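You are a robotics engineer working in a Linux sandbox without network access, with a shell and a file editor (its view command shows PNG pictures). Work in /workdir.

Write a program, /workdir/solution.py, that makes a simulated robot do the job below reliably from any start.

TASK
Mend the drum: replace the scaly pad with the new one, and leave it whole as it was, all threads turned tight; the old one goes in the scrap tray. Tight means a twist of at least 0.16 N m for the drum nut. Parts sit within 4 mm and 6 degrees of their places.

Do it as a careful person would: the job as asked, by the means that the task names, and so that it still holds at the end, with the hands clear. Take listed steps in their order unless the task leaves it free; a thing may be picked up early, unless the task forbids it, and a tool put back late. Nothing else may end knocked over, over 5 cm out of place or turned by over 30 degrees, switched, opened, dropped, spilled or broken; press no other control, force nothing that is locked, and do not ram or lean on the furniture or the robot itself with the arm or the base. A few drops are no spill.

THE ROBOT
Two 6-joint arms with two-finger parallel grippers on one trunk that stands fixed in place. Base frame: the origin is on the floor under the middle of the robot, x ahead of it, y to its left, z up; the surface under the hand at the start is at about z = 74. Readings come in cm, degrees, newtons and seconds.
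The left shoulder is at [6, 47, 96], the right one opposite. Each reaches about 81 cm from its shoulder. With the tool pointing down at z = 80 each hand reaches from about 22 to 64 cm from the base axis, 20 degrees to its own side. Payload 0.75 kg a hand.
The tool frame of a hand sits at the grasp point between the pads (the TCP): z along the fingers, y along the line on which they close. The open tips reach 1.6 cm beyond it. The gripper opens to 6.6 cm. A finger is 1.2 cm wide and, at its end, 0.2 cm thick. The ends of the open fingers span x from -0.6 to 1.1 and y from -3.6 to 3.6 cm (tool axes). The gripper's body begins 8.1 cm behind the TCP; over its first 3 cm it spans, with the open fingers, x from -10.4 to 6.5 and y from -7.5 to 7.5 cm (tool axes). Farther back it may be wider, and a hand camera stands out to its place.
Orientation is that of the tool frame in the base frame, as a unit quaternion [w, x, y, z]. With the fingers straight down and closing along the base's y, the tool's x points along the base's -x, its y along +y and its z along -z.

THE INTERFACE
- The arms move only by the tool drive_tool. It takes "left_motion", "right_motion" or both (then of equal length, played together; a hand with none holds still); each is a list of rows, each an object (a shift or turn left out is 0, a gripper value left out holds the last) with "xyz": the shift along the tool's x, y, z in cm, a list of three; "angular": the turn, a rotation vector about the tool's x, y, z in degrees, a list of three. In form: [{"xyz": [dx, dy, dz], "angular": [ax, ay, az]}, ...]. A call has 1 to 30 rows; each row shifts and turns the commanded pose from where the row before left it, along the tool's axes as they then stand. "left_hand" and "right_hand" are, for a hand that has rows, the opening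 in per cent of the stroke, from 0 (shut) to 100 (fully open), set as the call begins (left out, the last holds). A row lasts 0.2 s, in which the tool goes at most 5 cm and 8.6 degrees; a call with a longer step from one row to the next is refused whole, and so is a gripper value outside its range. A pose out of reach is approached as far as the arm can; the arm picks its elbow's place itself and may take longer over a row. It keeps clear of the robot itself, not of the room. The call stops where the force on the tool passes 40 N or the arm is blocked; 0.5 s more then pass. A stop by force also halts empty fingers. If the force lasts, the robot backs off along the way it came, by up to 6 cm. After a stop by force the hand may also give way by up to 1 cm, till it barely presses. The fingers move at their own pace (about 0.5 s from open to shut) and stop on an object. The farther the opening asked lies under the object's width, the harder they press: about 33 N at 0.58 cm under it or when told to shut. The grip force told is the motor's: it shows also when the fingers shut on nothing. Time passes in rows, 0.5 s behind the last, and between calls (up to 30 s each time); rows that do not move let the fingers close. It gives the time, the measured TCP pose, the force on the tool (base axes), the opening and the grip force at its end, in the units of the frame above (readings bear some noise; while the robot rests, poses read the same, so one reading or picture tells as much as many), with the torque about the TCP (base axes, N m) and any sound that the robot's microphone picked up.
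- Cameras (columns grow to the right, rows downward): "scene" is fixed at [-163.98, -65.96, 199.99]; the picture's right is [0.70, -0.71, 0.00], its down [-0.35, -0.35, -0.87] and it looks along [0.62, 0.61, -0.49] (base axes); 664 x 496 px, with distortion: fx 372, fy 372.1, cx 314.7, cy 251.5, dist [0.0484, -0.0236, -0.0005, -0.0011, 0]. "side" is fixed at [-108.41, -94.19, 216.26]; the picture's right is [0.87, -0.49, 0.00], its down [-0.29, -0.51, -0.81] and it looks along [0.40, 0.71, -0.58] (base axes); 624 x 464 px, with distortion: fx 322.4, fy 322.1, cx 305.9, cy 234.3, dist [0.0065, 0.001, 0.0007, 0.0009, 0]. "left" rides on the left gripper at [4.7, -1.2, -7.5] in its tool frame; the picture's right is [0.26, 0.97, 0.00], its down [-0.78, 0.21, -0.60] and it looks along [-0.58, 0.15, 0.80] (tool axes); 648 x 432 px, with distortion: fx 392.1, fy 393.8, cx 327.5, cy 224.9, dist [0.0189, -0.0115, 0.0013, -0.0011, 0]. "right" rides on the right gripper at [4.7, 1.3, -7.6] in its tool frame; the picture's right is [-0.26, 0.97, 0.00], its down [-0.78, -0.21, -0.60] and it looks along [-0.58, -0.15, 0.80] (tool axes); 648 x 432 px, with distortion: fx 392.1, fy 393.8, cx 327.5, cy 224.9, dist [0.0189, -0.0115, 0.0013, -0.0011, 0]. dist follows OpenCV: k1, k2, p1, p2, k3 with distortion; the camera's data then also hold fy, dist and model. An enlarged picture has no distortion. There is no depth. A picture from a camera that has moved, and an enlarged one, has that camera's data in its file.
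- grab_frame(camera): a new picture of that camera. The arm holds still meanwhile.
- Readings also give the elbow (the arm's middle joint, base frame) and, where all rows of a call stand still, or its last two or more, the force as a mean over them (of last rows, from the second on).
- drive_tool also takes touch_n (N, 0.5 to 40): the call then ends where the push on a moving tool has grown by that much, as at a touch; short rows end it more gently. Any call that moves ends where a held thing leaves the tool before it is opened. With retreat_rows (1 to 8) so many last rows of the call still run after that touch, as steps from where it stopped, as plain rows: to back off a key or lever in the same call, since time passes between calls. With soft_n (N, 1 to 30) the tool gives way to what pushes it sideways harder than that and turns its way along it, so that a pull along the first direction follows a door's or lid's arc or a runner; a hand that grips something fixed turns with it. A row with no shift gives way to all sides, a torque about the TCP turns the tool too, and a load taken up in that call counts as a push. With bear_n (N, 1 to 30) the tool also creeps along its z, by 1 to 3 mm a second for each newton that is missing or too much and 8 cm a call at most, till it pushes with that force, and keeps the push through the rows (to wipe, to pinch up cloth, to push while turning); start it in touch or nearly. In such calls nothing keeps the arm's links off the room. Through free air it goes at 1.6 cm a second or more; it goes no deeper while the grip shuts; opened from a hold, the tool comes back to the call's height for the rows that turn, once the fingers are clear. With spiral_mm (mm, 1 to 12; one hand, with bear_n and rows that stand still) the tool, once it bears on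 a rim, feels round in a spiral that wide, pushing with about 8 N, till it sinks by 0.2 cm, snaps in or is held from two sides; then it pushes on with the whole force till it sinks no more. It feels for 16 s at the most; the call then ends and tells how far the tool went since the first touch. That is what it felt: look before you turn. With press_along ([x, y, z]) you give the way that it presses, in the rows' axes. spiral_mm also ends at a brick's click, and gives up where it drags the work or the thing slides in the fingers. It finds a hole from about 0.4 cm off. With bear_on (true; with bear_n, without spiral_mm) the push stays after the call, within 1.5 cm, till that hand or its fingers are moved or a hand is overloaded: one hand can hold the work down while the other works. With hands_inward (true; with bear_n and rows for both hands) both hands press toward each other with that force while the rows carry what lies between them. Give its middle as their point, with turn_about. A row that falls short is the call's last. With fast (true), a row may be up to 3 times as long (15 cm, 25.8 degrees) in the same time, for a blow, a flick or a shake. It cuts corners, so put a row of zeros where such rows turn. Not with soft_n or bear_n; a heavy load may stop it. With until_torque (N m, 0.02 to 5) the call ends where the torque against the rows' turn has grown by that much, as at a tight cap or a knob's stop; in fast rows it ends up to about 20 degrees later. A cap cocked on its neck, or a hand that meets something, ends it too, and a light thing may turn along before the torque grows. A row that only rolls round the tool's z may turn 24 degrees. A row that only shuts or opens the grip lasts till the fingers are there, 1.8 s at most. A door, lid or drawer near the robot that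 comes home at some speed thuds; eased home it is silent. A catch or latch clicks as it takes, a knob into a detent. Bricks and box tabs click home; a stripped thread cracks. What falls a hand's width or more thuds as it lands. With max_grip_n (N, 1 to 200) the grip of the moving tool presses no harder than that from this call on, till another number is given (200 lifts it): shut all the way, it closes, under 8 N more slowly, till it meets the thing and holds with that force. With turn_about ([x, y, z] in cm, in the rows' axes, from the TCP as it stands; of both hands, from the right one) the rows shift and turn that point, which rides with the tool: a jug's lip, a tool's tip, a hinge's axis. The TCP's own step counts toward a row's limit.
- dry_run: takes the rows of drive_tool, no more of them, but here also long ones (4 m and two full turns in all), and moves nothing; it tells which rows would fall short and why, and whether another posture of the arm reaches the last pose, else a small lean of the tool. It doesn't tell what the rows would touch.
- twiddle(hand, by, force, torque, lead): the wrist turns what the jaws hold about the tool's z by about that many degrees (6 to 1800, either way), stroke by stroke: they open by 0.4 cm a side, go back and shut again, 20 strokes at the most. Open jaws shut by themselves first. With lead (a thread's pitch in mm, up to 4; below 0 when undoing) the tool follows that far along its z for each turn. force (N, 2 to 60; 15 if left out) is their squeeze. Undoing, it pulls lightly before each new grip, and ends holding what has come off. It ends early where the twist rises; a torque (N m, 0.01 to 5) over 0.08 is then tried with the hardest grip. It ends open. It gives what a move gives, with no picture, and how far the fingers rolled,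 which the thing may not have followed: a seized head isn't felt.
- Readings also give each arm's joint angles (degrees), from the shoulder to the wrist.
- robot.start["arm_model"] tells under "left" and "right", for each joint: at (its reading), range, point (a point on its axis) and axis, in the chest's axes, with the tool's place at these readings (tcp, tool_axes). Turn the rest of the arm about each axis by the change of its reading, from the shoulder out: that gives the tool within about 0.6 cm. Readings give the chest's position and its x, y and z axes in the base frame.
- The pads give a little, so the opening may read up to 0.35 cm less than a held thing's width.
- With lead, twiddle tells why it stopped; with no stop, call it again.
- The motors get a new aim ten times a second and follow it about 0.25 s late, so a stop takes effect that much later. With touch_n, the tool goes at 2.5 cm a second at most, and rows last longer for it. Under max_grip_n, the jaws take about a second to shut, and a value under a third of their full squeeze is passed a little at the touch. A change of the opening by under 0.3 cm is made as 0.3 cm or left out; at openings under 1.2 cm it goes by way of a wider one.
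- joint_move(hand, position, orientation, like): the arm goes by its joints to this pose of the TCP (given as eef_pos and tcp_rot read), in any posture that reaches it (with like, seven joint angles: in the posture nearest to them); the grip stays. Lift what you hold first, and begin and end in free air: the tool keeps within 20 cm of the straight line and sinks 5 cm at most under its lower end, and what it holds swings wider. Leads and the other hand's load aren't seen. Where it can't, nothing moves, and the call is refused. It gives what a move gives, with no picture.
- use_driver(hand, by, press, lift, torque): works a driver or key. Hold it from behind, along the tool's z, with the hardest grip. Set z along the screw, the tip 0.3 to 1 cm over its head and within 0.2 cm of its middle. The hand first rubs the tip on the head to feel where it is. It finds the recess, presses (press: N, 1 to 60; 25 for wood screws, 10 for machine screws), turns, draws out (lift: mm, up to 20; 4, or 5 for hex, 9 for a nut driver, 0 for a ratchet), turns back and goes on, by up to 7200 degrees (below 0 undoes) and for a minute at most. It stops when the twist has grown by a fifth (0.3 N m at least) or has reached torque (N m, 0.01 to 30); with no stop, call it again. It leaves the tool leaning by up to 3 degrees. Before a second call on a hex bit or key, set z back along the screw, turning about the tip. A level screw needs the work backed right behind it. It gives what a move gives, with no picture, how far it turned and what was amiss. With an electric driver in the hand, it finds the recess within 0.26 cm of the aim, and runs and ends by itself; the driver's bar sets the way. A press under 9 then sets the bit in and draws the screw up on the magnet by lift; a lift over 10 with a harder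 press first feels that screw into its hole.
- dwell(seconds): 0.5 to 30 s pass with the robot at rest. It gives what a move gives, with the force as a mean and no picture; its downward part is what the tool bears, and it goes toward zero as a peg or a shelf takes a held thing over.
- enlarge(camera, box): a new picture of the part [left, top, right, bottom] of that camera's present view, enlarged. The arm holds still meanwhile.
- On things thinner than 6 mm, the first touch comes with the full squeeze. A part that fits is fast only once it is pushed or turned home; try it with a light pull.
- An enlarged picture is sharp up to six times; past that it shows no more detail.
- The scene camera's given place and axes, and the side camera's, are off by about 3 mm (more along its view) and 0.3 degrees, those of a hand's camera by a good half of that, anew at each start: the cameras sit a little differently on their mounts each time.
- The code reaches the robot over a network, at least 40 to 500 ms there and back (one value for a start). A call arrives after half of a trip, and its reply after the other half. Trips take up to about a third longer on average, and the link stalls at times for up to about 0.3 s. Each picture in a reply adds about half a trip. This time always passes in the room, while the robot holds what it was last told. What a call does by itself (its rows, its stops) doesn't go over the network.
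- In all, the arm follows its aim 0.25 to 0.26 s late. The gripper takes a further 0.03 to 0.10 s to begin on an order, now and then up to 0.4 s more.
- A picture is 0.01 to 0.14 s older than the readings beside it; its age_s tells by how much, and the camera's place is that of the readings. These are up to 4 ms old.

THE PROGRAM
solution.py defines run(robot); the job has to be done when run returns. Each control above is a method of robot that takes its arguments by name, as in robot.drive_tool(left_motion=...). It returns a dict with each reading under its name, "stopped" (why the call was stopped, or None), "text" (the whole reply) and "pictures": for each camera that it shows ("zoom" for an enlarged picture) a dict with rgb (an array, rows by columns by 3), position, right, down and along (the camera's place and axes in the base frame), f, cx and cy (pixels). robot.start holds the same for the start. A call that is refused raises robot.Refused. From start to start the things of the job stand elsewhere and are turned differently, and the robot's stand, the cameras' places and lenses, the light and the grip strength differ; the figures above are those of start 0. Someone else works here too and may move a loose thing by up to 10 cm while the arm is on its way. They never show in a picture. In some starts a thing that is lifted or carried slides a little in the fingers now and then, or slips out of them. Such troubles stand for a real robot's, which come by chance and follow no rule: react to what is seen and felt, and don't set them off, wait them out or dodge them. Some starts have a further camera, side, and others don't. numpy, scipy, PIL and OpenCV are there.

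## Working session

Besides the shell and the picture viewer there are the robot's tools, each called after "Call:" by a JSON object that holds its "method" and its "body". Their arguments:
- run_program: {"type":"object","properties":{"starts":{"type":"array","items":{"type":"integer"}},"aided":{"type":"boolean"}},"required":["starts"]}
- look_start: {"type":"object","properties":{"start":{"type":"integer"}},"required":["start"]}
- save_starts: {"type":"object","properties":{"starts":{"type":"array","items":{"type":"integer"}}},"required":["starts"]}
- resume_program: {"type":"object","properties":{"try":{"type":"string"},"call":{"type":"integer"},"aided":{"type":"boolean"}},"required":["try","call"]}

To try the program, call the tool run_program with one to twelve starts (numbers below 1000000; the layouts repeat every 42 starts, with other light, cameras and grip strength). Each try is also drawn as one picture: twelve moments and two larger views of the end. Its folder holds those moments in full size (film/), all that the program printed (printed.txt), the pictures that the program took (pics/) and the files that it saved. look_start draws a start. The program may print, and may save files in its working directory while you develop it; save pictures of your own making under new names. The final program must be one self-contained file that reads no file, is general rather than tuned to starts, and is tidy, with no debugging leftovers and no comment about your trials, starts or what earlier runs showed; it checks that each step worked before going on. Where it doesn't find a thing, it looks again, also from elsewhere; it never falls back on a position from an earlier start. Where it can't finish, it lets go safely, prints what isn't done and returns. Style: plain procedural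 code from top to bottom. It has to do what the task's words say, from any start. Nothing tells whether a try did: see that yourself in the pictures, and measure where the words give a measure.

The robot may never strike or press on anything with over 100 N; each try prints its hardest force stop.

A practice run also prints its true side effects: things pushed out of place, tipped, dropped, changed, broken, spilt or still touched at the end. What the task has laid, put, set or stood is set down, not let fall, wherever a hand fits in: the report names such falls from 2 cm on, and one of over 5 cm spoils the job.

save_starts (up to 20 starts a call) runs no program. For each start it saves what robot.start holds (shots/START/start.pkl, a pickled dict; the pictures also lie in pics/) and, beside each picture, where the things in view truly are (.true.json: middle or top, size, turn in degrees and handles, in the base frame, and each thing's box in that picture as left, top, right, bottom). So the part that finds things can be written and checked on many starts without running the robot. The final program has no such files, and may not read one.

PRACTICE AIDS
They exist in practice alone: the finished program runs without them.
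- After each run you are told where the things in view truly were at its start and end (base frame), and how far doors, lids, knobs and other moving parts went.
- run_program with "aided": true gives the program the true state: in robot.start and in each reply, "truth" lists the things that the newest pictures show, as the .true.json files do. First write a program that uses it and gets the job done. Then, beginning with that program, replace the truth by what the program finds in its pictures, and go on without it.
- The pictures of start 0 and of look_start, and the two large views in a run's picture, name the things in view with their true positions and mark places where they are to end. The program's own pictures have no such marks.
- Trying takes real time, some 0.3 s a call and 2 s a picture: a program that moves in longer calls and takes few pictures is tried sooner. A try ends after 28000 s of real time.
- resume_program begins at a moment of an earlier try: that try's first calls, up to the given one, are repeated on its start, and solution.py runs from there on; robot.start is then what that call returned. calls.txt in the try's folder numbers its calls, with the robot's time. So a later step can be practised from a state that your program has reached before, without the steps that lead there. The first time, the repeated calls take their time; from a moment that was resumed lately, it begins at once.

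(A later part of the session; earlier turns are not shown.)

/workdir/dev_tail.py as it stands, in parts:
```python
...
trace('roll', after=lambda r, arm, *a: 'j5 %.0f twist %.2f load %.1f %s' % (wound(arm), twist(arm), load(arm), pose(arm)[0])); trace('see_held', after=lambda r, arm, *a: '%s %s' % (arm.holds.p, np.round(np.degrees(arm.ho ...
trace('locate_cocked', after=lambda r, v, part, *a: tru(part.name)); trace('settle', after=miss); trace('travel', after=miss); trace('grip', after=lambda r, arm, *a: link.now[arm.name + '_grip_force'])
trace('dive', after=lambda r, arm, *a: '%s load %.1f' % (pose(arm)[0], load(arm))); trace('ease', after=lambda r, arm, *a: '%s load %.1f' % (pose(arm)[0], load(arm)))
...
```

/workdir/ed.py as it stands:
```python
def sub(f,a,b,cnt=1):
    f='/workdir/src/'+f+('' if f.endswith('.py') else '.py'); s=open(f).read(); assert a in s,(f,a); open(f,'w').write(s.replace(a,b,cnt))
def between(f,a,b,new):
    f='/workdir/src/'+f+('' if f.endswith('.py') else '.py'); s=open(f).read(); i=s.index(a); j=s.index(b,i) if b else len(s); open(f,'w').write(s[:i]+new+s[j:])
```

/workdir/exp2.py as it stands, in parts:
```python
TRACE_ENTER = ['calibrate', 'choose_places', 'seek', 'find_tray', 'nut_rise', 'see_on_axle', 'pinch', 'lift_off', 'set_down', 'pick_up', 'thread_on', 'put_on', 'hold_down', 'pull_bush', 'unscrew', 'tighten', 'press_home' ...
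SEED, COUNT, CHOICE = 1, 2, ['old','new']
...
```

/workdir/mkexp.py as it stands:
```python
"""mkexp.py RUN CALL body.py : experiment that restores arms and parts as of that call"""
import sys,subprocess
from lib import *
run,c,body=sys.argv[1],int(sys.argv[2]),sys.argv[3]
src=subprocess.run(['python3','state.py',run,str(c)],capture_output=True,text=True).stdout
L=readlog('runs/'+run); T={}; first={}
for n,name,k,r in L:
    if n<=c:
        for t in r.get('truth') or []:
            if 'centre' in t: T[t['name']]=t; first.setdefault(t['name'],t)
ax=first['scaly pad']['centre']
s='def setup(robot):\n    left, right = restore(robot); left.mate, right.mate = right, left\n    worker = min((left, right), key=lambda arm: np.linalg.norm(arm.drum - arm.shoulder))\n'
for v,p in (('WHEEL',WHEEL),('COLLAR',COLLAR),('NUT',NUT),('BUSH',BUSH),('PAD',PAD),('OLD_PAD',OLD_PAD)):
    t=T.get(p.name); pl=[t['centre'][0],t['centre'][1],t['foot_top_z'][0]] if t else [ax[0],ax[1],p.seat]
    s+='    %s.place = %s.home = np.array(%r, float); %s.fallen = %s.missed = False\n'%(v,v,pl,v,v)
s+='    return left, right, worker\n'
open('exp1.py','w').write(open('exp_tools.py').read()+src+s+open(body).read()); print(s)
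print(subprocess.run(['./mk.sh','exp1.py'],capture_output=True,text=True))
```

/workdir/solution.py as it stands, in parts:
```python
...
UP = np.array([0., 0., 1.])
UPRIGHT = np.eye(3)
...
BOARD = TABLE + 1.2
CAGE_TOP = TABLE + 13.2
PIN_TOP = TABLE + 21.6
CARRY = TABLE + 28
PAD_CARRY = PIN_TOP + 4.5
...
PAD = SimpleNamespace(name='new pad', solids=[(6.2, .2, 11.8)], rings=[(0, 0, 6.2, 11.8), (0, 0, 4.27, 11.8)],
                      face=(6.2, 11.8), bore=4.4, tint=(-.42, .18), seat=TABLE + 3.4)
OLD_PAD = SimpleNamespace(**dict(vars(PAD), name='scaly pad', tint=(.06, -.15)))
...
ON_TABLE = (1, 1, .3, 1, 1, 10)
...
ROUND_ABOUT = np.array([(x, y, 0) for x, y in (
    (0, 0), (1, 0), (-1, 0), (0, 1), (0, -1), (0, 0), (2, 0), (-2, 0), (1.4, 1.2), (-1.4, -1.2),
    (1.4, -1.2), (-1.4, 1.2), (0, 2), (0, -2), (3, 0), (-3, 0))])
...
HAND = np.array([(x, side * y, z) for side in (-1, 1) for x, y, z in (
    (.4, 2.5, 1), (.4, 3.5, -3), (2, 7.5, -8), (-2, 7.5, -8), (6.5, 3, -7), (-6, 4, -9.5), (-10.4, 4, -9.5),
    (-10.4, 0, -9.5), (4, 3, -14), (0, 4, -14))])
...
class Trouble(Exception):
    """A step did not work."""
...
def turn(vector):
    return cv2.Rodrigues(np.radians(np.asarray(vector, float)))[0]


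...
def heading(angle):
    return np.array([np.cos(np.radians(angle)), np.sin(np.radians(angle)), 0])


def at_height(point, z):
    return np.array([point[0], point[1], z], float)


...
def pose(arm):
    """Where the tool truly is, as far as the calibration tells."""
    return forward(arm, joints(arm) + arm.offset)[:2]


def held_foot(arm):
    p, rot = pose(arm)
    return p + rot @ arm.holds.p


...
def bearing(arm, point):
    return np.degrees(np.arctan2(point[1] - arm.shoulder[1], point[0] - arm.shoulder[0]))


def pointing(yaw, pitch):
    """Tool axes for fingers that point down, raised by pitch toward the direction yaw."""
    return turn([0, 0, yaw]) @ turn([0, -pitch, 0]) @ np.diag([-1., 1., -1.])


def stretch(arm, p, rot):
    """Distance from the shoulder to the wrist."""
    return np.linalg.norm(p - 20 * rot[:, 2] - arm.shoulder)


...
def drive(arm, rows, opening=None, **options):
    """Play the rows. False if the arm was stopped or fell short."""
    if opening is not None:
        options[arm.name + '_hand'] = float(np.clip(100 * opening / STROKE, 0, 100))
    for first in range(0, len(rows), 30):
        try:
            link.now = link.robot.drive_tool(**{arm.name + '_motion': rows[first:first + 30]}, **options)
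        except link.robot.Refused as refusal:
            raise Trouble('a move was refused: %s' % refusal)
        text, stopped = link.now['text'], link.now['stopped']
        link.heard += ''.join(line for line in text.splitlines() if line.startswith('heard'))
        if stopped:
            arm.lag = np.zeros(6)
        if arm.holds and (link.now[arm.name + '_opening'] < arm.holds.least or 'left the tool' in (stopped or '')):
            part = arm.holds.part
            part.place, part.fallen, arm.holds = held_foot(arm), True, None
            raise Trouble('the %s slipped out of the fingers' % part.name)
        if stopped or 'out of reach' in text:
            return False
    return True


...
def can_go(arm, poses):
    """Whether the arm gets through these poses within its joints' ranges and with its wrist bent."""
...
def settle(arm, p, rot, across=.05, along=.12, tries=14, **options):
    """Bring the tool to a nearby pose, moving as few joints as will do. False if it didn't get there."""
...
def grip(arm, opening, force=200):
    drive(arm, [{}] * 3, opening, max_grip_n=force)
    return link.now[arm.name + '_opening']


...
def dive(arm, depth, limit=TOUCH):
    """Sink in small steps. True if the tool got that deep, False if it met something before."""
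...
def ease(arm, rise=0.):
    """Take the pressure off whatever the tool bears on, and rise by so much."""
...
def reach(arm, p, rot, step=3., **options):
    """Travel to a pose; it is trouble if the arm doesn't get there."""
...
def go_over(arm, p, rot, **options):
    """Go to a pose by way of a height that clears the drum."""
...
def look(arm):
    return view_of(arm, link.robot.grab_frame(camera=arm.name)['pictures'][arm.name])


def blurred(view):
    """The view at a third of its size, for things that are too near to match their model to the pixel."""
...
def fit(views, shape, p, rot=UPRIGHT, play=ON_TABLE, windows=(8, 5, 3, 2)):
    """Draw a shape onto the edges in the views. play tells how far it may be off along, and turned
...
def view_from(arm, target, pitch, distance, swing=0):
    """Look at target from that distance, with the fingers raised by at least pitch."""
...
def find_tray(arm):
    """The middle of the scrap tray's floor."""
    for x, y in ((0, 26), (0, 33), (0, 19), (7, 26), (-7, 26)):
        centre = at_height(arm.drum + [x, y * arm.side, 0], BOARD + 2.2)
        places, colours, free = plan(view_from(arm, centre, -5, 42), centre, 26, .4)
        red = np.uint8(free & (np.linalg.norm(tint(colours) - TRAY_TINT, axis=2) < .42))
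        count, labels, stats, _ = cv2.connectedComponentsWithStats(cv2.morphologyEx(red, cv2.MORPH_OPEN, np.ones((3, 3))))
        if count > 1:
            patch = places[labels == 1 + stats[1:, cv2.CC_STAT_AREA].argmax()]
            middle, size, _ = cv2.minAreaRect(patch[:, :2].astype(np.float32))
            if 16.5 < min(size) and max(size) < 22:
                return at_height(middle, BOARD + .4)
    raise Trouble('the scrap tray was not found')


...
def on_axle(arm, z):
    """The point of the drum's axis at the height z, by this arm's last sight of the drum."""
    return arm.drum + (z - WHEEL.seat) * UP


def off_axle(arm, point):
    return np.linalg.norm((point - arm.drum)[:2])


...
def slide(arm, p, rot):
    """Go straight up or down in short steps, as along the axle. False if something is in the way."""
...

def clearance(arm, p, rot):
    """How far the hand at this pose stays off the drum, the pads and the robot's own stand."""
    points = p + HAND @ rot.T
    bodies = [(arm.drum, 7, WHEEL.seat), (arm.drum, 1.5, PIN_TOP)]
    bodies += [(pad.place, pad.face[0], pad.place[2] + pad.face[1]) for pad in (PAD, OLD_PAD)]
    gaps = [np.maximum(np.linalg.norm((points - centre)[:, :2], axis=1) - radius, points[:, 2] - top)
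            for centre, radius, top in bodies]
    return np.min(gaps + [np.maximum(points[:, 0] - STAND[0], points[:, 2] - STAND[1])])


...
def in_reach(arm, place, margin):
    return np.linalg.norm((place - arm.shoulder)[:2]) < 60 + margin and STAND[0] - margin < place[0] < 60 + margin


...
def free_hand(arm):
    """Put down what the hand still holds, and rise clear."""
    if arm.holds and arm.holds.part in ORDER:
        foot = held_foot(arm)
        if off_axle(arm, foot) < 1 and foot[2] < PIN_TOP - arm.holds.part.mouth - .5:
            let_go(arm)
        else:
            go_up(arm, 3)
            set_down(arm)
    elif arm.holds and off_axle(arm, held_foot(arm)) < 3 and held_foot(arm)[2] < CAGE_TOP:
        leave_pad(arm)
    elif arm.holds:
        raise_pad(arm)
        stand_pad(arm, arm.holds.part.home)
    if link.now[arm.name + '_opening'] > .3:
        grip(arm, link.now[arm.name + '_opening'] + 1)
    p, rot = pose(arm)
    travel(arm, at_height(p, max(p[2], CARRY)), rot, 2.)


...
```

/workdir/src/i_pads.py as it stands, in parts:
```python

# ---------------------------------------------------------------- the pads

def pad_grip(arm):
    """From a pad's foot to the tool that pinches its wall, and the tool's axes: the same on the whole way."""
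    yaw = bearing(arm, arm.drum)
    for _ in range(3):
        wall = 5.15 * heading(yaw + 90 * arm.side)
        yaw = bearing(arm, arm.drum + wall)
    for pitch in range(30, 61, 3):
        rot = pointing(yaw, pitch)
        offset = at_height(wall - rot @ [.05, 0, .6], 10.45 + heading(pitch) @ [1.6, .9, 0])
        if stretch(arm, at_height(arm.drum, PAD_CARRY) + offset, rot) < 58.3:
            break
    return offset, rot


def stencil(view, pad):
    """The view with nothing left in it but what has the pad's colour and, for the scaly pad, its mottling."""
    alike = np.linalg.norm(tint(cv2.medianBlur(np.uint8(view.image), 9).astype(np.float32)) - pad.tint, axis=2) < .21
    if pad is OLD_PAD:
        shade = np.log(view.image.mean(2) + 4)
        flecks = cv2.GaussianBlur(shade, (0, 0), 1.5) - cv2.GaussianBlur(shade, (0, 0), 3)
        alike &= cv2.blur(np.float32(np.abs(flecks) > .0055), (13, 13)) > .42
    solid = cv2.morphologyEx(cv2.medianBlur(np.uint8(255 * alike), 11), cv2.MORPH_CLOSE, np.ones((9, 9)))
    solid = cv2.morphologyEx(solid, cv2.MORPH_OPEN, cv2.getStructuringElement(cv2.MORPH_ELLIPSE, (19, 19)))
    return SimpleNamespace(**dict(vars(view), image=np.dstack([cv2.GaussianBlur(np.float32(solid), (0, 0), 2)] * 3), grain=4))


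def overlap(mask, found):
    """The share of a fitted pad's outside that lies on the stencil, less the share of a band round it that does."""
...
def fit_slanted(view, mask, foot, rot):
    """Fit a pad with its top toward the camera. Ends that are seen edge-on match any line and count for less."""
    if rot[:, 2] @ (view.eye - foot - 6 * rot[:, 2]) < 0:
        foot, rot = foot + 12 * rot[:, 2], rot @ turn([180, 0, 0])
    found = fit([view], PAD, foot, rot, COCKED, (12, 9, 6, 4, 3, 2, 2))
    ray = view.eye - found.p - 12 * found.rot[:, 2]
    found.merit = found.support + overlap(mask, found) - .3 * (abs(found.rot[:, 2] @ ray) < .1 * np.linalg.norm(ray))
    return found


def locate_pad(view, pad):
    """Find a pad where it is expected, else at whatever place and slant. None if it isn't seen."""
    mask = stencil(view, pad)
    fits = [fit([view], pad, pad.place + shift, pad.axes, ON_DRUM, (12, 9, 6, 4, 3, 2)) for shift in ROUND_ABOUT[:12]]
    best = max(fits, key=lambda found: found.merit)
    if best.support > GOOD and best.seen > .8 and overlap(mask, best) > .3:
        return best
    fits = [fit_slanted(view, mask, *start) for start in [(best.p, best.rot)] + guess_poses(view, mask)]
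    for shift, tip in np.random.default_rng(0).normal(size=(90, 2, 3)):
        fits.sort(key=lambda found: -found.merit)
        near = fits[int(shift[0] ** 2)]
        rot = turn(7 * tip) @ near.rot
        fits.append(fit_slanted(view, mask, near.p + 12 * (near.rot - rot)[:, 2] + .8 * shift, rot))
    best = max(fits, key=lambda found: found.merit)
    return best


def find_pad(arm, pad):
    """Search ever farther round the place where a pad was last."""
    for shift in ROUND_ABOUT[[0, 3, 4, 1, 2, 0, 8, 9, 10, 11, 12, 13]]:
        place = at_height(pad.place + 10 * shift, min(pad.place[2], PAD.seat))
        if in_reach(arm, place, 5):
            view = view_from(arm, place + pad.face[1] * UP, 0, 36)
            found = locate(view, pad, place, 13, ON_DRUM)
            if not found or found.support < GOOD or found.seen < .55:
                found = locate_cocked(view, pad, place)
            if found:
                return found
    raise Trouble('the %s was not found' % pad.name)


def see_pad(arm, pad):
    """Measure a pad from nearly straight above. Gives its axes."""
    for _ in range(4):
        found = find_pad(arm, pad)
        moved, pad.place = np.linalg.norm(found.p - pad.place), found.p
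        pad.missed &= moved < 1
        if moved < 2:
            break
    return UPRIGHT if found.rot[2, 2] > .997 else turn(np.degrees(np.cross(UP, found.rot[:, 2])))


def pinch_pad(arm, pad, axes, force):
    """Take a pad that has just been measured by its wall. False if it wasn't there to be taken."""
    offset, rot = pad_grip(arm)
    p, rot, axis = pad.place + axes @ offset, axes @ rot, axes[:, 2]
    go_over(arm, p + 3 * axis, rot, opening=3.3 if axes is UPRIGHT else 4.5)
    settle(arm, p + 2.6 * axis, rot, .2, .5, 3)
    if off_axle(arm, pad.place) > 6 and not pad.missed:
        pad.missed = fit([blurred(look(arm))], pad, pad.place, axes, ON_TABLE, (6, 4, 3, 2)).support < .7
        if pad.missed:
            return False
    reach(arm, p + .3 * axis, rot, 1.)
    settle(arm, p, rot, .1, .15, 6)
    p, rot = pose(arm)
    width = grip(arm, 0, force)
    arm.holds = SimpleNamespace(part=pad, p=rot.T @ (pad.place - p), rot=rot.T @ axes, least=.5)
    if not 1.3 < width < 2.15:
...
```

```bash
cd /workdir && python3 - <<'E'
from ed import *
sub('i_pads',"""    found.merit = found.support + overlap(mask, found) - .3 * (abs(found.rot[:, 2] @ ray) < .1 * np.linalg.norm(ray))
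""","""    found.overlap = overlap(mask, found) * (abs(found.rot[:, 2] @ ray) > .08 * np.linalg.norm(ray))
    found.merit = found.support + found.overlap
""")
sub('i_pads',"match any line and count for less.","match any line, and don't count.")
sub('i_pads',"""    best = max(fits, key=lambda found: found.merit)
    return best

""","""    best = max(fits, key=lambda found: found.merit)
    return best if best.support > .62 and best.overlap > .5 and best.seen > .6 else None

""")
sub('i_pads',"""    fits = [fit_slanted(view, mask, *start)""","""    if np.count_nonzero(mask.image[..., 0] > 128) < 3000:
        return None
    fits = [fit_slanted(view, mask, *start)""")
sub('i_pads',"near = fits[int(shift[0] ** 2)]","near = fits[int(tip[2] ** 2)]")
s=open('src/i_pads.py').read()
a=s.index('def pad_grip'); b=s.index('def stencil'); c=s.index('def find_pad(')
new='''def find_pad(arm, pad):
    """Search ever farther round the place where a pad was last, from changing sides."""
    middle = pad.place + 6 * pad.axes[:, 2]
    for number, shift in enumerate(ROUND_ABOUT[[0, 0, 0, 3, 4, 1, 2, 8, 9, 10, 11, 12, 13]]):
        gaze = at_height(middle + 10 * shift, min(middle[2] + 6 * pad.axes[2, 2], CAGE_TOP + 3))
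        if in_reach(arm, gaze, 5):
            found = locate_pad(view_from(arm, gaze, 0, 36, (0, 40, -40)[number % 3]), pad)
            if found:
                return found
    raise Trouble('the %s was not found' % pad.name)


def see_pad(arm, pad):
    """Measure a pad's place and axes, till it is found where it was expected."""
    for _ in range(5):
        found = find_pad(arm, pad)
        axes = found.rot
        if axes[2, 2] < 0:
            found.p, axes = found.p + 12 * axes[:, 2], axes @ turn([180, 0, 0])
        axes = UPRIGHT if axes[2, 2] > .997 else axes
        moved = np.linalg.norm(found.p + 6 * axes[:, 2] - pad.place - 6 * pad.axes[:, 2])
        same_slant = abs(axes[:, 2] @ pad.axes[:, 2]) > .98
        pad.place, pad.axes, pad.missed = found.p, axes, pad.missed and moved < 1
        if moved < 2 and same_slant:
            return
    raise Trouble('the %s could not be measured' % pad.name)


# ---------------------------------------------------------------- moving the pads

def wall_grip(yaw, pitch, side):
    """From an upright pad's foot to the tool that pinches its wall on one side, and the tool's axes."""
    rot = pointing(yaw, pitch)
    wall = 5.15 * heading(yaw + 90 * side)
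    return at_height(wall - rot @ [.05, 0, .6], 10.45 + heading(abs(pitch)) @ [1.6, .9, 0]), rot


def usual_grip(arm):
    """The grip with which a pad gets on and off the cage."""
    yaw = bearing(arm, arm.drum)
    for _ in range(3):
        yaw = bearing(arm, arm.drum + 5.15 * heading(yaw + 90 * arm.side))
    for pitch in range(30, 61, 3):
        offset, rot = wall_grip(yaw, pitch, arm.side)
        if stretch(arm, at_height(arm.drum, PAD_CARRY) + offset, rot) < 58.3:
            break
    return offset, rot


def other_grip(arm, pad):
    """A grip for a pad that is askew or astray, and the same grip turned for standing it at its home.
    The pad's place and axes are then those with the gripped end as its top."""
    ends = [(pad.place, pad.axes), (pad.place + 12 * pad.axes[:, 2], pad.axes @ turn([180, 0, 0]))]
    ways = [(foot, axes, yaw, pitch, side) for foot, axes in ends if axes[2, 2] > -.2
            for yaw in range(0, 360, 20) for pitch in (30, 45, 0, -25, -42) for side in (1, -1)]
    ways.sort(key=lambda way: (way[1] @ pointing(*way[2:4]))[2, 2])
    for foot, axes, yaw, pitch, side in ways:
        offset, rot = wall_grip(yaw, pitch, side)
        p, take, top = foot + axes @ offset, axes @ rot, PAD_CARRY + offset[2]
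        to_pad = [(at_height(p + 3 * axes[:, 2], CARRY), take), (p + 3 * axes[:, 2], take), (p, take), (at_height(p, top), take)]
        if take[2, 2] > -.4 or (p + HAND @ take.T)[:, 2].min() < BOARD + 4 or not can_go(arm, to_pad):
            continue
        for swing in (0, 45, -45, 90, -90):
            level, leave = wall_grip(bearing(arm, pad.home) + swing, pitch, side)
            to_home = [(at_height(p, top), leave), (at_height(pad.home + level, top), leave), (pad.home + level, leave)]
            if min(clearance(arm, *step, pad) for step in to_pad + to_home) > .8 and can_go(arm, to_pad + to_home):
                pad.place, pad.axes = foot, axes
                return (offset, rot), (level, leave)
    raise Trouble('the %s lies where it cannot be gripped' % pad.name)


def pinch_pad(arm, pad, usual, force):
    """Take a pad that has just been measured by its wall. False if it wasn't there to be taken."""
    (offset, rot), level = [usual_grip(arm)] * 2 if usual else other_grip(arm, pad)
    p, rot, axis = pad.place + pad.axes @ offset, pad.axes @ rot, pad.axes[:, 2]
    if not usual:
        reach(arm, at_height(p + 3 * axis, max(CARRY, p[2] + 4)), rot)
    go_over(arm, p + 3 * axis, rot, opening=3.3 if usual else 4.5)
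    settle(arm, p + 2.6 * axis, rot, .2, .5, 3)
    if off_axle(arm, pad.place) > 6 and not pad.missed:
        pad.missed = fit([blurred(look(arm))], pad, pad.place, pad.axes, ON_TABLE, (6, 4, 3, 2)).support < .7
        if pad.missed:
            return False
    reach(arm, p + .3 * axis, rot, 1.)
    settle(arm, p, rot, .1, .15, 6)
    p, rot = pose(arm)
    width = grip(arm, 0, force)
    arm.holds = SimpleNamespace(part=pad, p=rot.T @ (pad.place - p), rot=rot.T @ pad.axes, least=.5, level=level)
    if not 1 < width < 2.15:
        leave_pad(arm)
    return arm.holds is not None


def leave_pad(arm):
    ease(arm)
    (p, rot), pad = pose(arm), arm.holds.part
    pad.place, pad.axes, arm.holds = held_foot(arm), rot @ arm.holds.rot, None
    grip(arm, 3.3)
    reach(arm, p + 4 * pad.axes[:, 2] - 1.5 * rot[:, 2], rot, 1.)
    reach(arm, at_height(p + 4 * pad.axes[:, 2] - 4 * rot[:, 2], max(p[2] + 8, PIN_TOP + 4)), rot)


def raise_pad(arm):
    """Lift the held pad straight up, off the cage if it is on it, then set it upright, higher than the axle."""
    (p, rot), foot, (offset, upright) = pose(arm), held_foot(arm), arm.holds.level
    sag = PAD.face[0] * np.linalg.norm((rot @ arm.holds.rot)[:2, 2])
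    height = max(foot[2] + 3, (CAGE_TOP + .7 + sag) * (off_axle(arm, foot) < 6))
    top = at_height(p, PAD_CARRY + offset[2])
    if not slide(arm, at_height(p, min(p[2] + height - foot[2], top[2])), rot):
        raise Trouble('the %s is stuck' % arm.holds.part.name)
    reach(arm, top, rot, 1.5)
    reach(arm, top, upright, 1.5)


def stand_pad(arm):
    """Carry the raised pad to its home and stand it there."""
    pad, (offset, rot) = arm.holds.part, arm.holds.level
    reach(arm, at_height(pad.home, PAD_CARRY) + offset, rot, 2.)
    reach(arm, pad.home + offset + 4.5 * UP, rot, 2.)
    settle(arm, pad.home + offset + 1.2 * UP, rot, .3, .4, 4)
    pad.fallen = dive(arm, 2.5)
    leave_pad(arm)


def slip_on(arm):
    """Carry the raised pad to the cage and let it down to its seat."""
    offset, rot = arm.holds.level
    reach(arm, on_axle(arm, PAD_CARRY) + offset, rot, 2.)
    look(arm)
    reach(arm, on_axle(arm, CAGE_TOP + 1.7) + offset, rot, 1.5)
    settle(arm, on_axle(arm, CAGE_TOP + .7) + offset, rot, .1, .3, 8)
    if slide(arm, on_axle(arm, PAD.seat + .6) + offset, rot):
        dive(arm, 1.5)
    PAD.fallen = False
    leave_pad(arm)


def stands_at(pad, place, leeway):
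    return pad.axes is UPRIGHT and np.linalg.norm(pad.place - place) < leeway and abs(pad.place[2] - place[2]) < 1.5


def scrap_pad(arm):
    """Stand the old pad in the scrap tray."""
    for _ in range(6):
        see_pad(arm, OLD_PAD)
        if OLD_PAD.home is not None and stands_at(OLD_PAD, OLD_PAD.home, 4.5) and not OLD_PAD.fallen:
            return
        find_tray(arm)
        usual = stands_at(OLD_PAD, on_axle(arm, PAD.seat), 2) or stands_at(OLD_PAD, OLD_PAD.home, 6)
        if pinch_pad(arm, OLD_PAD, usual, 10 if usual else 25):
            raise_pad(arm)
            stand_pad(arm)
    raise Trouble('the scaly pad does not get into the tray')


def fit_pad(arm):
    """Put the new pad on the cage. If it is found askew or astray, stand it down first for a fresh grip."""
    for _ in range(8):
        see_pad(arm, PAD)
        if stands_at(PAD, on_axle(arm, PAD.seat), .9) and not PAD.fallen:
            return
        ready = stands_at(PAD, PAD.home, 12) and off_axle(arm, PAD.place) > 12.5
        if pinch_pad(arm, PAD, ready, 3 if ready else 25):
            raise_pad(arm)
            if ready:
                slip_on(arm)
            else:
                stand_pad(arm)
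    raise Trouble('the new pad does not go onto the cage')
'''
open('src/i_pads.py','w').write(s[:a].replace('the pads','finding the pads')+s[b:c]+new)
sub('f_parts','''def clearance(arm, p, rot):
    """How far the hand at this pose stays off the drum, the pads and the robot's own stand."""''','''def clearance(arm, p, rot, taken=None):
    """How far the hand at this pose stays off the drum, the robot's own stand and the pads that it isn't to take."""''')
sub('f_parts',"for pad in (PAD, OLD_PAD)]","for pad in (PAD, OLD_PAD) if pad is not taken]")
sub('e_survey','''"""The middle of the scrap tray's floor."""''','''"""Make the middle of the scrap tray's floor the old pad's home. If that pad now hides it, the home stays."""''')
sub('e_survey','''                return at_height(middle, BOARD + .4)
    raise Trouble('the scrap tray was not found')''','''                OLD_PAD.home = at_height(middle, BOARD + .4)
                return
    if OLD_PAD.home is None:
        raise Trouble('the scrap tray was not found')''')
sub('j_job',"stand_pad(arm, arm.holds.part.home)","stand_pad(arm)")
sub('b_arm',"""            part = arm.holds.part
            part.place, part.fallen, arm.holds = held_foot(arm), True, None
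""","""            part = arm.holds.part
            part.place, part.axes, part.fallen, arm.holds = held_foot(arm), UPRIGHT, True, None
""")
E
sed -i "s/trace('locate_cocked', after=lambda r, v, part, \*a: /trace('locate_pad', after=lambda r, v, part, *a: /" dev_tail.py
sed -i "s/'slip_on'\]/'slip_on', 'other_grip']/" exp_tools.py
sed -i "s/%s.fallen = %s.missed = False/%s.fallen = %s.missed = False; %s.axes = UPRIGHT/; s/%(v,v,pl,v,v)/%(v,v,pl,v,v,v)/" mkexp.py
cat mk.sh; (cat exp_tools.py; echo "SEED, COUNT, CHOICE = 1, 2, ['old','new']"; cat inj2.py) > exp2.py; ./mk.sh exp2.py; python3 -c "import ast;ast.parse(open('solution.py').read())"
```

```text
#!/bin/bash
cd /workdir; cat src/[a-y]_*.py > sol.py; cat sol.py ${1:-exp.py} dev_tail.py > solution.py; python3 -m pyflakes sol.py 2>/dev/null; python3 -c "import ast;ast.parse(open('solution.py').read())"
```

```bash
cd /workdir; ls; cat src/i_pads.py
```

```text
an1.py
an10.py
an2.py
an3.py
an4.py
an5.py
an6.py
an7.py
an8.py
an9.py
b1.py
b2.py
base.py
bund.py
common1.py
ctl1.py
dev.py
dev_tail.py
ed.py
ev.py
exp.py
exp1.py
exp2.py
exp_r.py
exp_tools.py
grips.py
inj.py
inj2.py
jt.py
kin.py
lib.py
mk.sh
mkexp.py
mont.py
nt.sh
old
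pics
rolls.py
runs
shots
show.py
sol.py
solution.py
src
start0
state.py
strokes.py
t.py
t1.py
t2.py
t3.py
t4.py
t5.py
t6.py
t7.py
t8.py
t9.py
tmp
top.py
tr.py
tw.py
tw2.py
vis0.py
wds.py


# ---------------------------------------------------------------- finding the pads

def stencil(view, pad):
    """The view with nothing left in it but what has the pad's colour and, for the scaly pad, its mottling."""
    alike = np.linalg.norm(tint(cv2.medianBlur(np.uint8(view.image), 9).astype(np.float32)) - pad.tint, axis=2) < .21
    if pad is OLD_PAD:
        shade = np.log(view.image.mean(2) + 4)
        flecks = cv2.GaussianBlur(shade, (0, 0), 1.5) - cv2.GaussianBlur(shade, (0, 0), 3)
        alike &= cv2.blur(np.float32(np.abs(flecks) > .0055), (13, 13)) > .42
    solid = cv2.morphologyEx(cv2.medianBlur(np.uint8(255 * alike), 11), cv2.MORPH_CLOSE, np.ones((9, 9)))
    solid = cv2.morphologyEx(solid, cv2.MORPH_OPEN, cv2.getStructuringElement(cv2.MORPH_ELLIPSE, (19, 19)))
    return SimpleNamespace(**dict(vars(view), image=np.dstack([cv2.GaussianBlur(np.float32(solid), (0, 0), 2)] * 3), grain=4))


def overlap(mask, found):
    """The share of a fitted pad's outside that lies on the stencil, less the share of a band round it that does."""
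    rims = np.vstack([circle(0, 0, PAD.face[0], z, 32)[0] for z in (0, 12)])
    inside, hollow = np.zeros((2,) + mask.covered.shape, np.uint8)
    for image, points in ((inside, rims), (hollow, circle(0, 0, PAD.bore, 12, 32)[0])):
        pixels = np.clip(project(mask, found.p + points @ found.rot.T), -5000, 5000)
        cv2.fillConvexPoly(image, cv2.convexHull(pixels.astype(np.int32)), 1)
    on, free = mask.image[..., 0] / 255, mask.covered == 0
    wall, band = free & (inside > hollow), free & (cv2.dilate(inside, np.ones((31, 31))) > inside)
    return (on * wall).sum() / max(wall.sum(), 1) - (on * band).sum() / max(band.sum(), 1)


def guess_poses(view, mask):
    """Feet and axes of pads, at all slants, that are drawn onto the largest patch of the stencil."""
    filled = cv2.GaussianBlur(mask.image[..., 0] * (view.covered == 0), (0, 0), 40)
    ray = view.axes @ np.r_[(cv2.minMaxLoc(filled)[3] - view.centre) / view.focal, 1]
    slants = [(BOARD + 7, yaw, tilt) for tilt, step in ((0, 360), (25, 60), (55, 40), (85, 30)) for yaw in range(0, 360, step)]
    slants += [(CAGE_TOP + 4, yaw, tilt) for _, yaw, tilt in slants[:7]]
    hull, poses = SimpleNamespace(solids=PAD.solids, rings=[]), []
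    for z, yaw, tilt in slants:
        rot = turn(tilt * heading(yaw))
        middle = view.eye + ray * (z - view.eye[2]) / ray[2]
        rough = fit([mask], hull, middle - 6 * rot[:, 2], rot, (4, 4, .1, .3, .3, .3), (50, 36, 24))
        rough = fit([mask], hull, rough.p, rough.rot, (4, 4, 2, 5, 5, 5), (20, 14, 8))
        poses.append((rough.p, rough.rot))
    return poses


def fit_slanted(view, mask, foot, rot):
    """Fit a pad with its top toward the camera. Ends that are seen edge-on match any line, and don't count."""
    if rot[:, 2] @ (view.eye - foot - 6 * rot[:, 2]) < 0:
        foot, rot = foot + 12 * rot[:, 2], rot @ turn([180, 0, 0])
    found = fit([view], PAD, foot, rot, COCKED, (12, 9, 6, 4, 3, 2, 2))
    ray = view.eye - found.p - 12 * found.rot[:, 2]
    found.overlap = overlap(mask, found) * (abs(found.rot[:, 2] @ ray) > .08 * np.linalg.norm(ray))
    found.merit = found.support + found.overlap
    return found


def locate_pad(view, pad):
    """Find a pad where it is expected, else at whatever place and slant. None if it isn't seen."""
    mask = stencil(view, pad)
    fits = [fit([view], pad, pad.place + shift, pad.axes, ON_DRUM, (12, 9, 6, 4, 3, 2)) for shift in ROUND_ABOUT[:12]]
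    best = max(fits, key=lambda found: found.merit)
    if best.support > GOOD and best.seen > .8 and overlap(mask, best) > .3:
        return best
    if np.count_nonzero(mask.image[..., 0] > 128) < 3000:
        return None
    fits = [fit_slanted(view, mask, *start) for start in [(best.p, best.rot)] + guess_poses(view, mask)]
    for shift, tip in np.random.default_rng(0).normal(size=(90, 2, 3)):
        fits.sort(key=lambda found: -found.merit)
        near = fits[int(tip[2] ** 2)]
        rot = turn(7 * tip) @ near.rot
        fits.append(fit_slanted(view, mask, near.p + 12 * (near.rot - rot)[:, 2] + .8 * shift, rot))
    best = max(fits, key=lambda found: found.merit)
    return best if best.support > .62 and best.overlap > .5 and best.seen > .6 else None


def find_pad(arm, pad):
    """Search ever farther round the place where a pad was last, from changing sides."""
    middle = pad.place + 6 * pad.axes[:, 2]
    for number, shift in enumerate(ROUND_ABOUT[[0, 0, 0, 3, 4, 1, 2, 8, 9, 10, 11, 12, 13]]):
        gaze = at_height(middle + 10 * shift, min(middle[2] + 6 * pad.axes[2, 2], CAGE_TOP + 3))
        if in_reach(arm, gaze, 5):
            found = locate_pad(view_from(arm, gaze, 0, 36, (0, 40, -40)[number % 3]), pad)
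            if found:
                return found
    raise Trouble('the %s was not found' % pad.name)


def see_pad(arm, pad):
    """Measure a pad's place and axes, till it is found where it was expected."""
    for _ in range(5):
        found = find_pad(arm, pad)
        axes = found.rot
        if axes[2, 2] < 0:
            found.p, axes = found.p + 12 * axes[:, 2], axes @ turn([180, 0, 0])
        axes = UPRIGHT if axes[2, 2] > .997 else axes
        moved = np.linalg.norm(found.p + 6 * axes[:, 2] - pad.place - 6 * pad.axes[:, 2])
        same_slant = abs(axes[:, 2] @ pad.axes[:, 2]) > .98
        pad.place, pad.axes, pad.missed = found.p, axes, pad.missed and moved < 1
        if moved < 2 and same_slant:
            return
    raise Trouble('the %s could not be measured' % pad.name)


# ---------------------------------------------------------------- moving the pads

def wall_grip(yaw, pitch, side):
    """From an upright pad's foot to the tool that pinches its wall on one side, and the tool's axes."""
    rot = pointing(yaw, pitch)
    wall = 5.15 * heading(yaw + 90 * side)
    return at_height(wall - rot @ [.05, 0, .6], 10.45 + heading(abs(pitch)) @ [1.6, .9, 0]), rot


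def usual_grip(arm):
    """The grip with which a pad gets on and off the cage."""
    yaw = bearing(arm, arm.drum)
    for _ in range(3):
        yaw = bearing(arm, arm.drum + 5.15 * heading(yaw + 90 * arm.side))
    for pitch in range(30, 61, 3):
        offset, rot = wall_grip(yaw, pitch, arm.side)
        if stretch(arm, at_height(arm.drum, PAD_CARRY) + offset, rot) < 58.3:
            break
    return offset, rot


def other_grip(arm, pad):
    """A grip for a pad that is askew or astray, and the same grip turned for standing it at its home.
    The pad's place and axes are then those with the gripped end as its top."""
    ends = [(pad.place, pad.axes), (pad.place + 12 * pad.axes[:, 2], pad.axes @ turn([180, 0, 0]))]
    ways = [(foot, axes, yaw, pitch, side) for foot, axes in ends if axes[2, 2] > -.2
            for yaw in range(0, 360, 20) for pitch in (30, 45, 0, -25, -42) for side in (1, -1)]
    ways.sort(key=lambda way: (way[1] @ pointing(*way[2:4]))[2, 2])
    for foot, axes, yaw, pitch, side in ways:
        offset, rot = wall_grip(yaw, pitch, side)
        p, take, top = foot + axes @ offset, axes @ rot, PAD_CARRY + offset[2]
        to_pad = [(at_height(p + 3 * axes[:, 2], CARRY), take), (p + 3 * axes[:, 2], take), (p, take), (at_height(p, top), take)]
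        if take[2, 2] > -.4 or (p + HAND @ take.T)[:, 2].min() < BOARD + 4 or not can_go(arm, to_pad):
            continue
        for swing in (0, 45, -45, 90, -90):
            level, leave = wall_grip(bearing(arm, pad.home) + swing, pitch, side)
            to_home = [(at_height(p, top), leave), (at_height(pad.home + level, top), leave), (pad.home + level, leave)]
            if min(clearance(arm, *step, pad) for step in to_pad + to_home) > .8 and can_go(arm, to_pad + to_home):
                pad.place, pad.axes = foot, axes
                return (offset, rot), (level, leave)
    raise Trouble('the %s lies where it cannot be gripped' % pad.name)


def pinch_pad(arm, pad, usual, force):
    """Take a pad that has just been measured by its wall. False if it wasn't there to be taken."""
    (offset, rot), level = [usual_grip(arm)] * 2 if usual else other_grip(arm, pad)
    p, rot, axis = pad.place + pad.axes @ offset, pad.axes @ rot, pad.axes[:, 2]
    if not usual:
        reach(arm, at_height(p + 3 * axis, max(CARRY, p[2] + 4)), rot)
    go_over(arm, p + 3 * axis, rot, opening=3.3 if usual else 4.5)
    settle(arm, p + 2.6 * axis, rot, .2, .5, 3)
    if off_axle(arm, pad.place) > 6 and not pad.missed:
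        pad.missed = fit([blurred(look(arm))], pad, pad.place, pad.axes, ON_TABLE, (6, 4, 3, 2)).support < .7
        if pad.missed:
            return False
    reach(arm, p + .3 * axis, rot, 1.)
    settle(arm, p, rot, .1, .15, 6)
    p, rot = pose(arm)
    width = grip(arm, 0, force)
    arm.holds = SimpleNamespace(part=pad, p=rot.T @ (pad.place - p), rot=rot.T @ pad.axes, least=.5, level=level)
    if not 1 < width < 2.15:
        leave_pad(arm)
    return arm.holds is not None


def leave_pad(arm):
    ease(arm)
    (p, rot), pad = pose(arm), arm.holds.part
    pad.place, pad.axes, arm.holds = held_foot(arm), rot @ arm.holds.rot, None
    grip(arm, 3.3)
    reach(arm, p + 4 * pad.axes[:, 2] - 1.5 * rot[:, 2], rot, 1.)
    reach(arm, at_height(p + 4 * pad.axes[:, 2] - 4 * rot[:, 2], max(p[2] + 8, PIN_TOP + 4)), rot)


def raise_pad(arm):
    """Lift the held pad straight up, off the cage if it is on it, then set it upright, higher than the axle."""
    (p, rot), foot, (offset, upright) = pose(arm), held_foot(arm), arm.holds.level
    sag = PAD.face[0] * np.linalg.norm((rot @ arm.holds.rot)[:2, 2])
    height = max(foot[2] + 3, (CAGE_TOP + .7 + sag) * (off_axle(arm, foot) < 6))
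    top = at_height(p, PAD_CARRY + offset[2])
    if not slide(arm, at_height(p, min(p[2] + height - foot[2], top[2])), rot):
        raise Trouble('the %s is stuck' % arm.holds.part.name)
    reach(arm, top, rot, 1.5)
    reach(arm, top, upright, 1.5)


def stand_pad(arm):
    """Carry the raised pad to its home and stand it there."""
    pad, (offset, rot) = arm.holds.part, arm.holds.level
    reach(arm, at_height(pad.home, PAD_CARRY) + offset, rot, 2.)
    reach(arm, pad.home + offset + 4.5 * UP, rot, 2.)
    settle(arm, pad.home + offset + 1.2 * UP, rot, .3, .4, 4)
    pad.fallen = dive(arm, 2.5)
    leave_pad(arm)


def slip_on(arm):
    """Carry the raised pad to the cage and let it down to its seat."""
    offset, rot = arm.holds.level
    reach(arm, on_axle(arm, PAD_CARRY) + offset, rot, 2.)
    look(arm)
    reach(arm, on_axle(arm, CAGE_TOP + 1.7) + offset, rot, 1.5)
    settle(arm, on_axle(arm, CAGE_TOP + .7) + offset, rot, .1, .3, 8)
    if slide(arm, on_axle(arm, PAD.seat + .6) + offset, rot):
        dive(arm, 1.5)
    PAD.fallen = False
    leave_pad(arm)


def stands_at(pad, place, leeway):
    return pad.axes is UPRIGHT and np.linalg.norm(pad.place - place) < leeway and abs(pad.place[2] - place[2]) < 1.5


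def scrap_pad(arm):
    """Stand the old pad in the scrap tray."""
    for _ in range(6):
        see_pad(arm, OLD_PAD)
        if OLD_PAD.home is not None and stands_at(OLD_PAD, OLD_PAD.home, 4.5) and not OLD_PAD.fallen:
            return
        find_tray(arm)
        usual = stands_at(OLD_PAD, on_axle(arm, PAD.seat), 2) or stands_at(OLD_PAD, OLD_PAD.home, 6)
        if pinch_pad(arm, OLD_PAD, usual, 10 if usual else 25):
            raise_pad(arm)
            stand_pad(arm)
    raise Trouble('the scaly pad does not get into the tray')


def fit_pad(arm):
    """Put the new pad on the cage. If it is found askew or astray, stand it down first for a fresh grip."""
    for _ in range(8):
        see_pad(arm, PAD)
        if stands_at(PAD, on_axle(arm, PAD.seat), .9) and not PAD.fallen:
            return
        ready = stands_at(PAD, PAD.home, 12) and off_axle(arm, PAD.place) > 12.5
        if pinch_pad(arm, PAD, ready, 3 if ready else 25):
            raise_pad(arm)
            if ready:
                slip_on(arm)
            else:
                stand_pad(arm)
    raise Trouble('the new pad does not go onto the cage')
```

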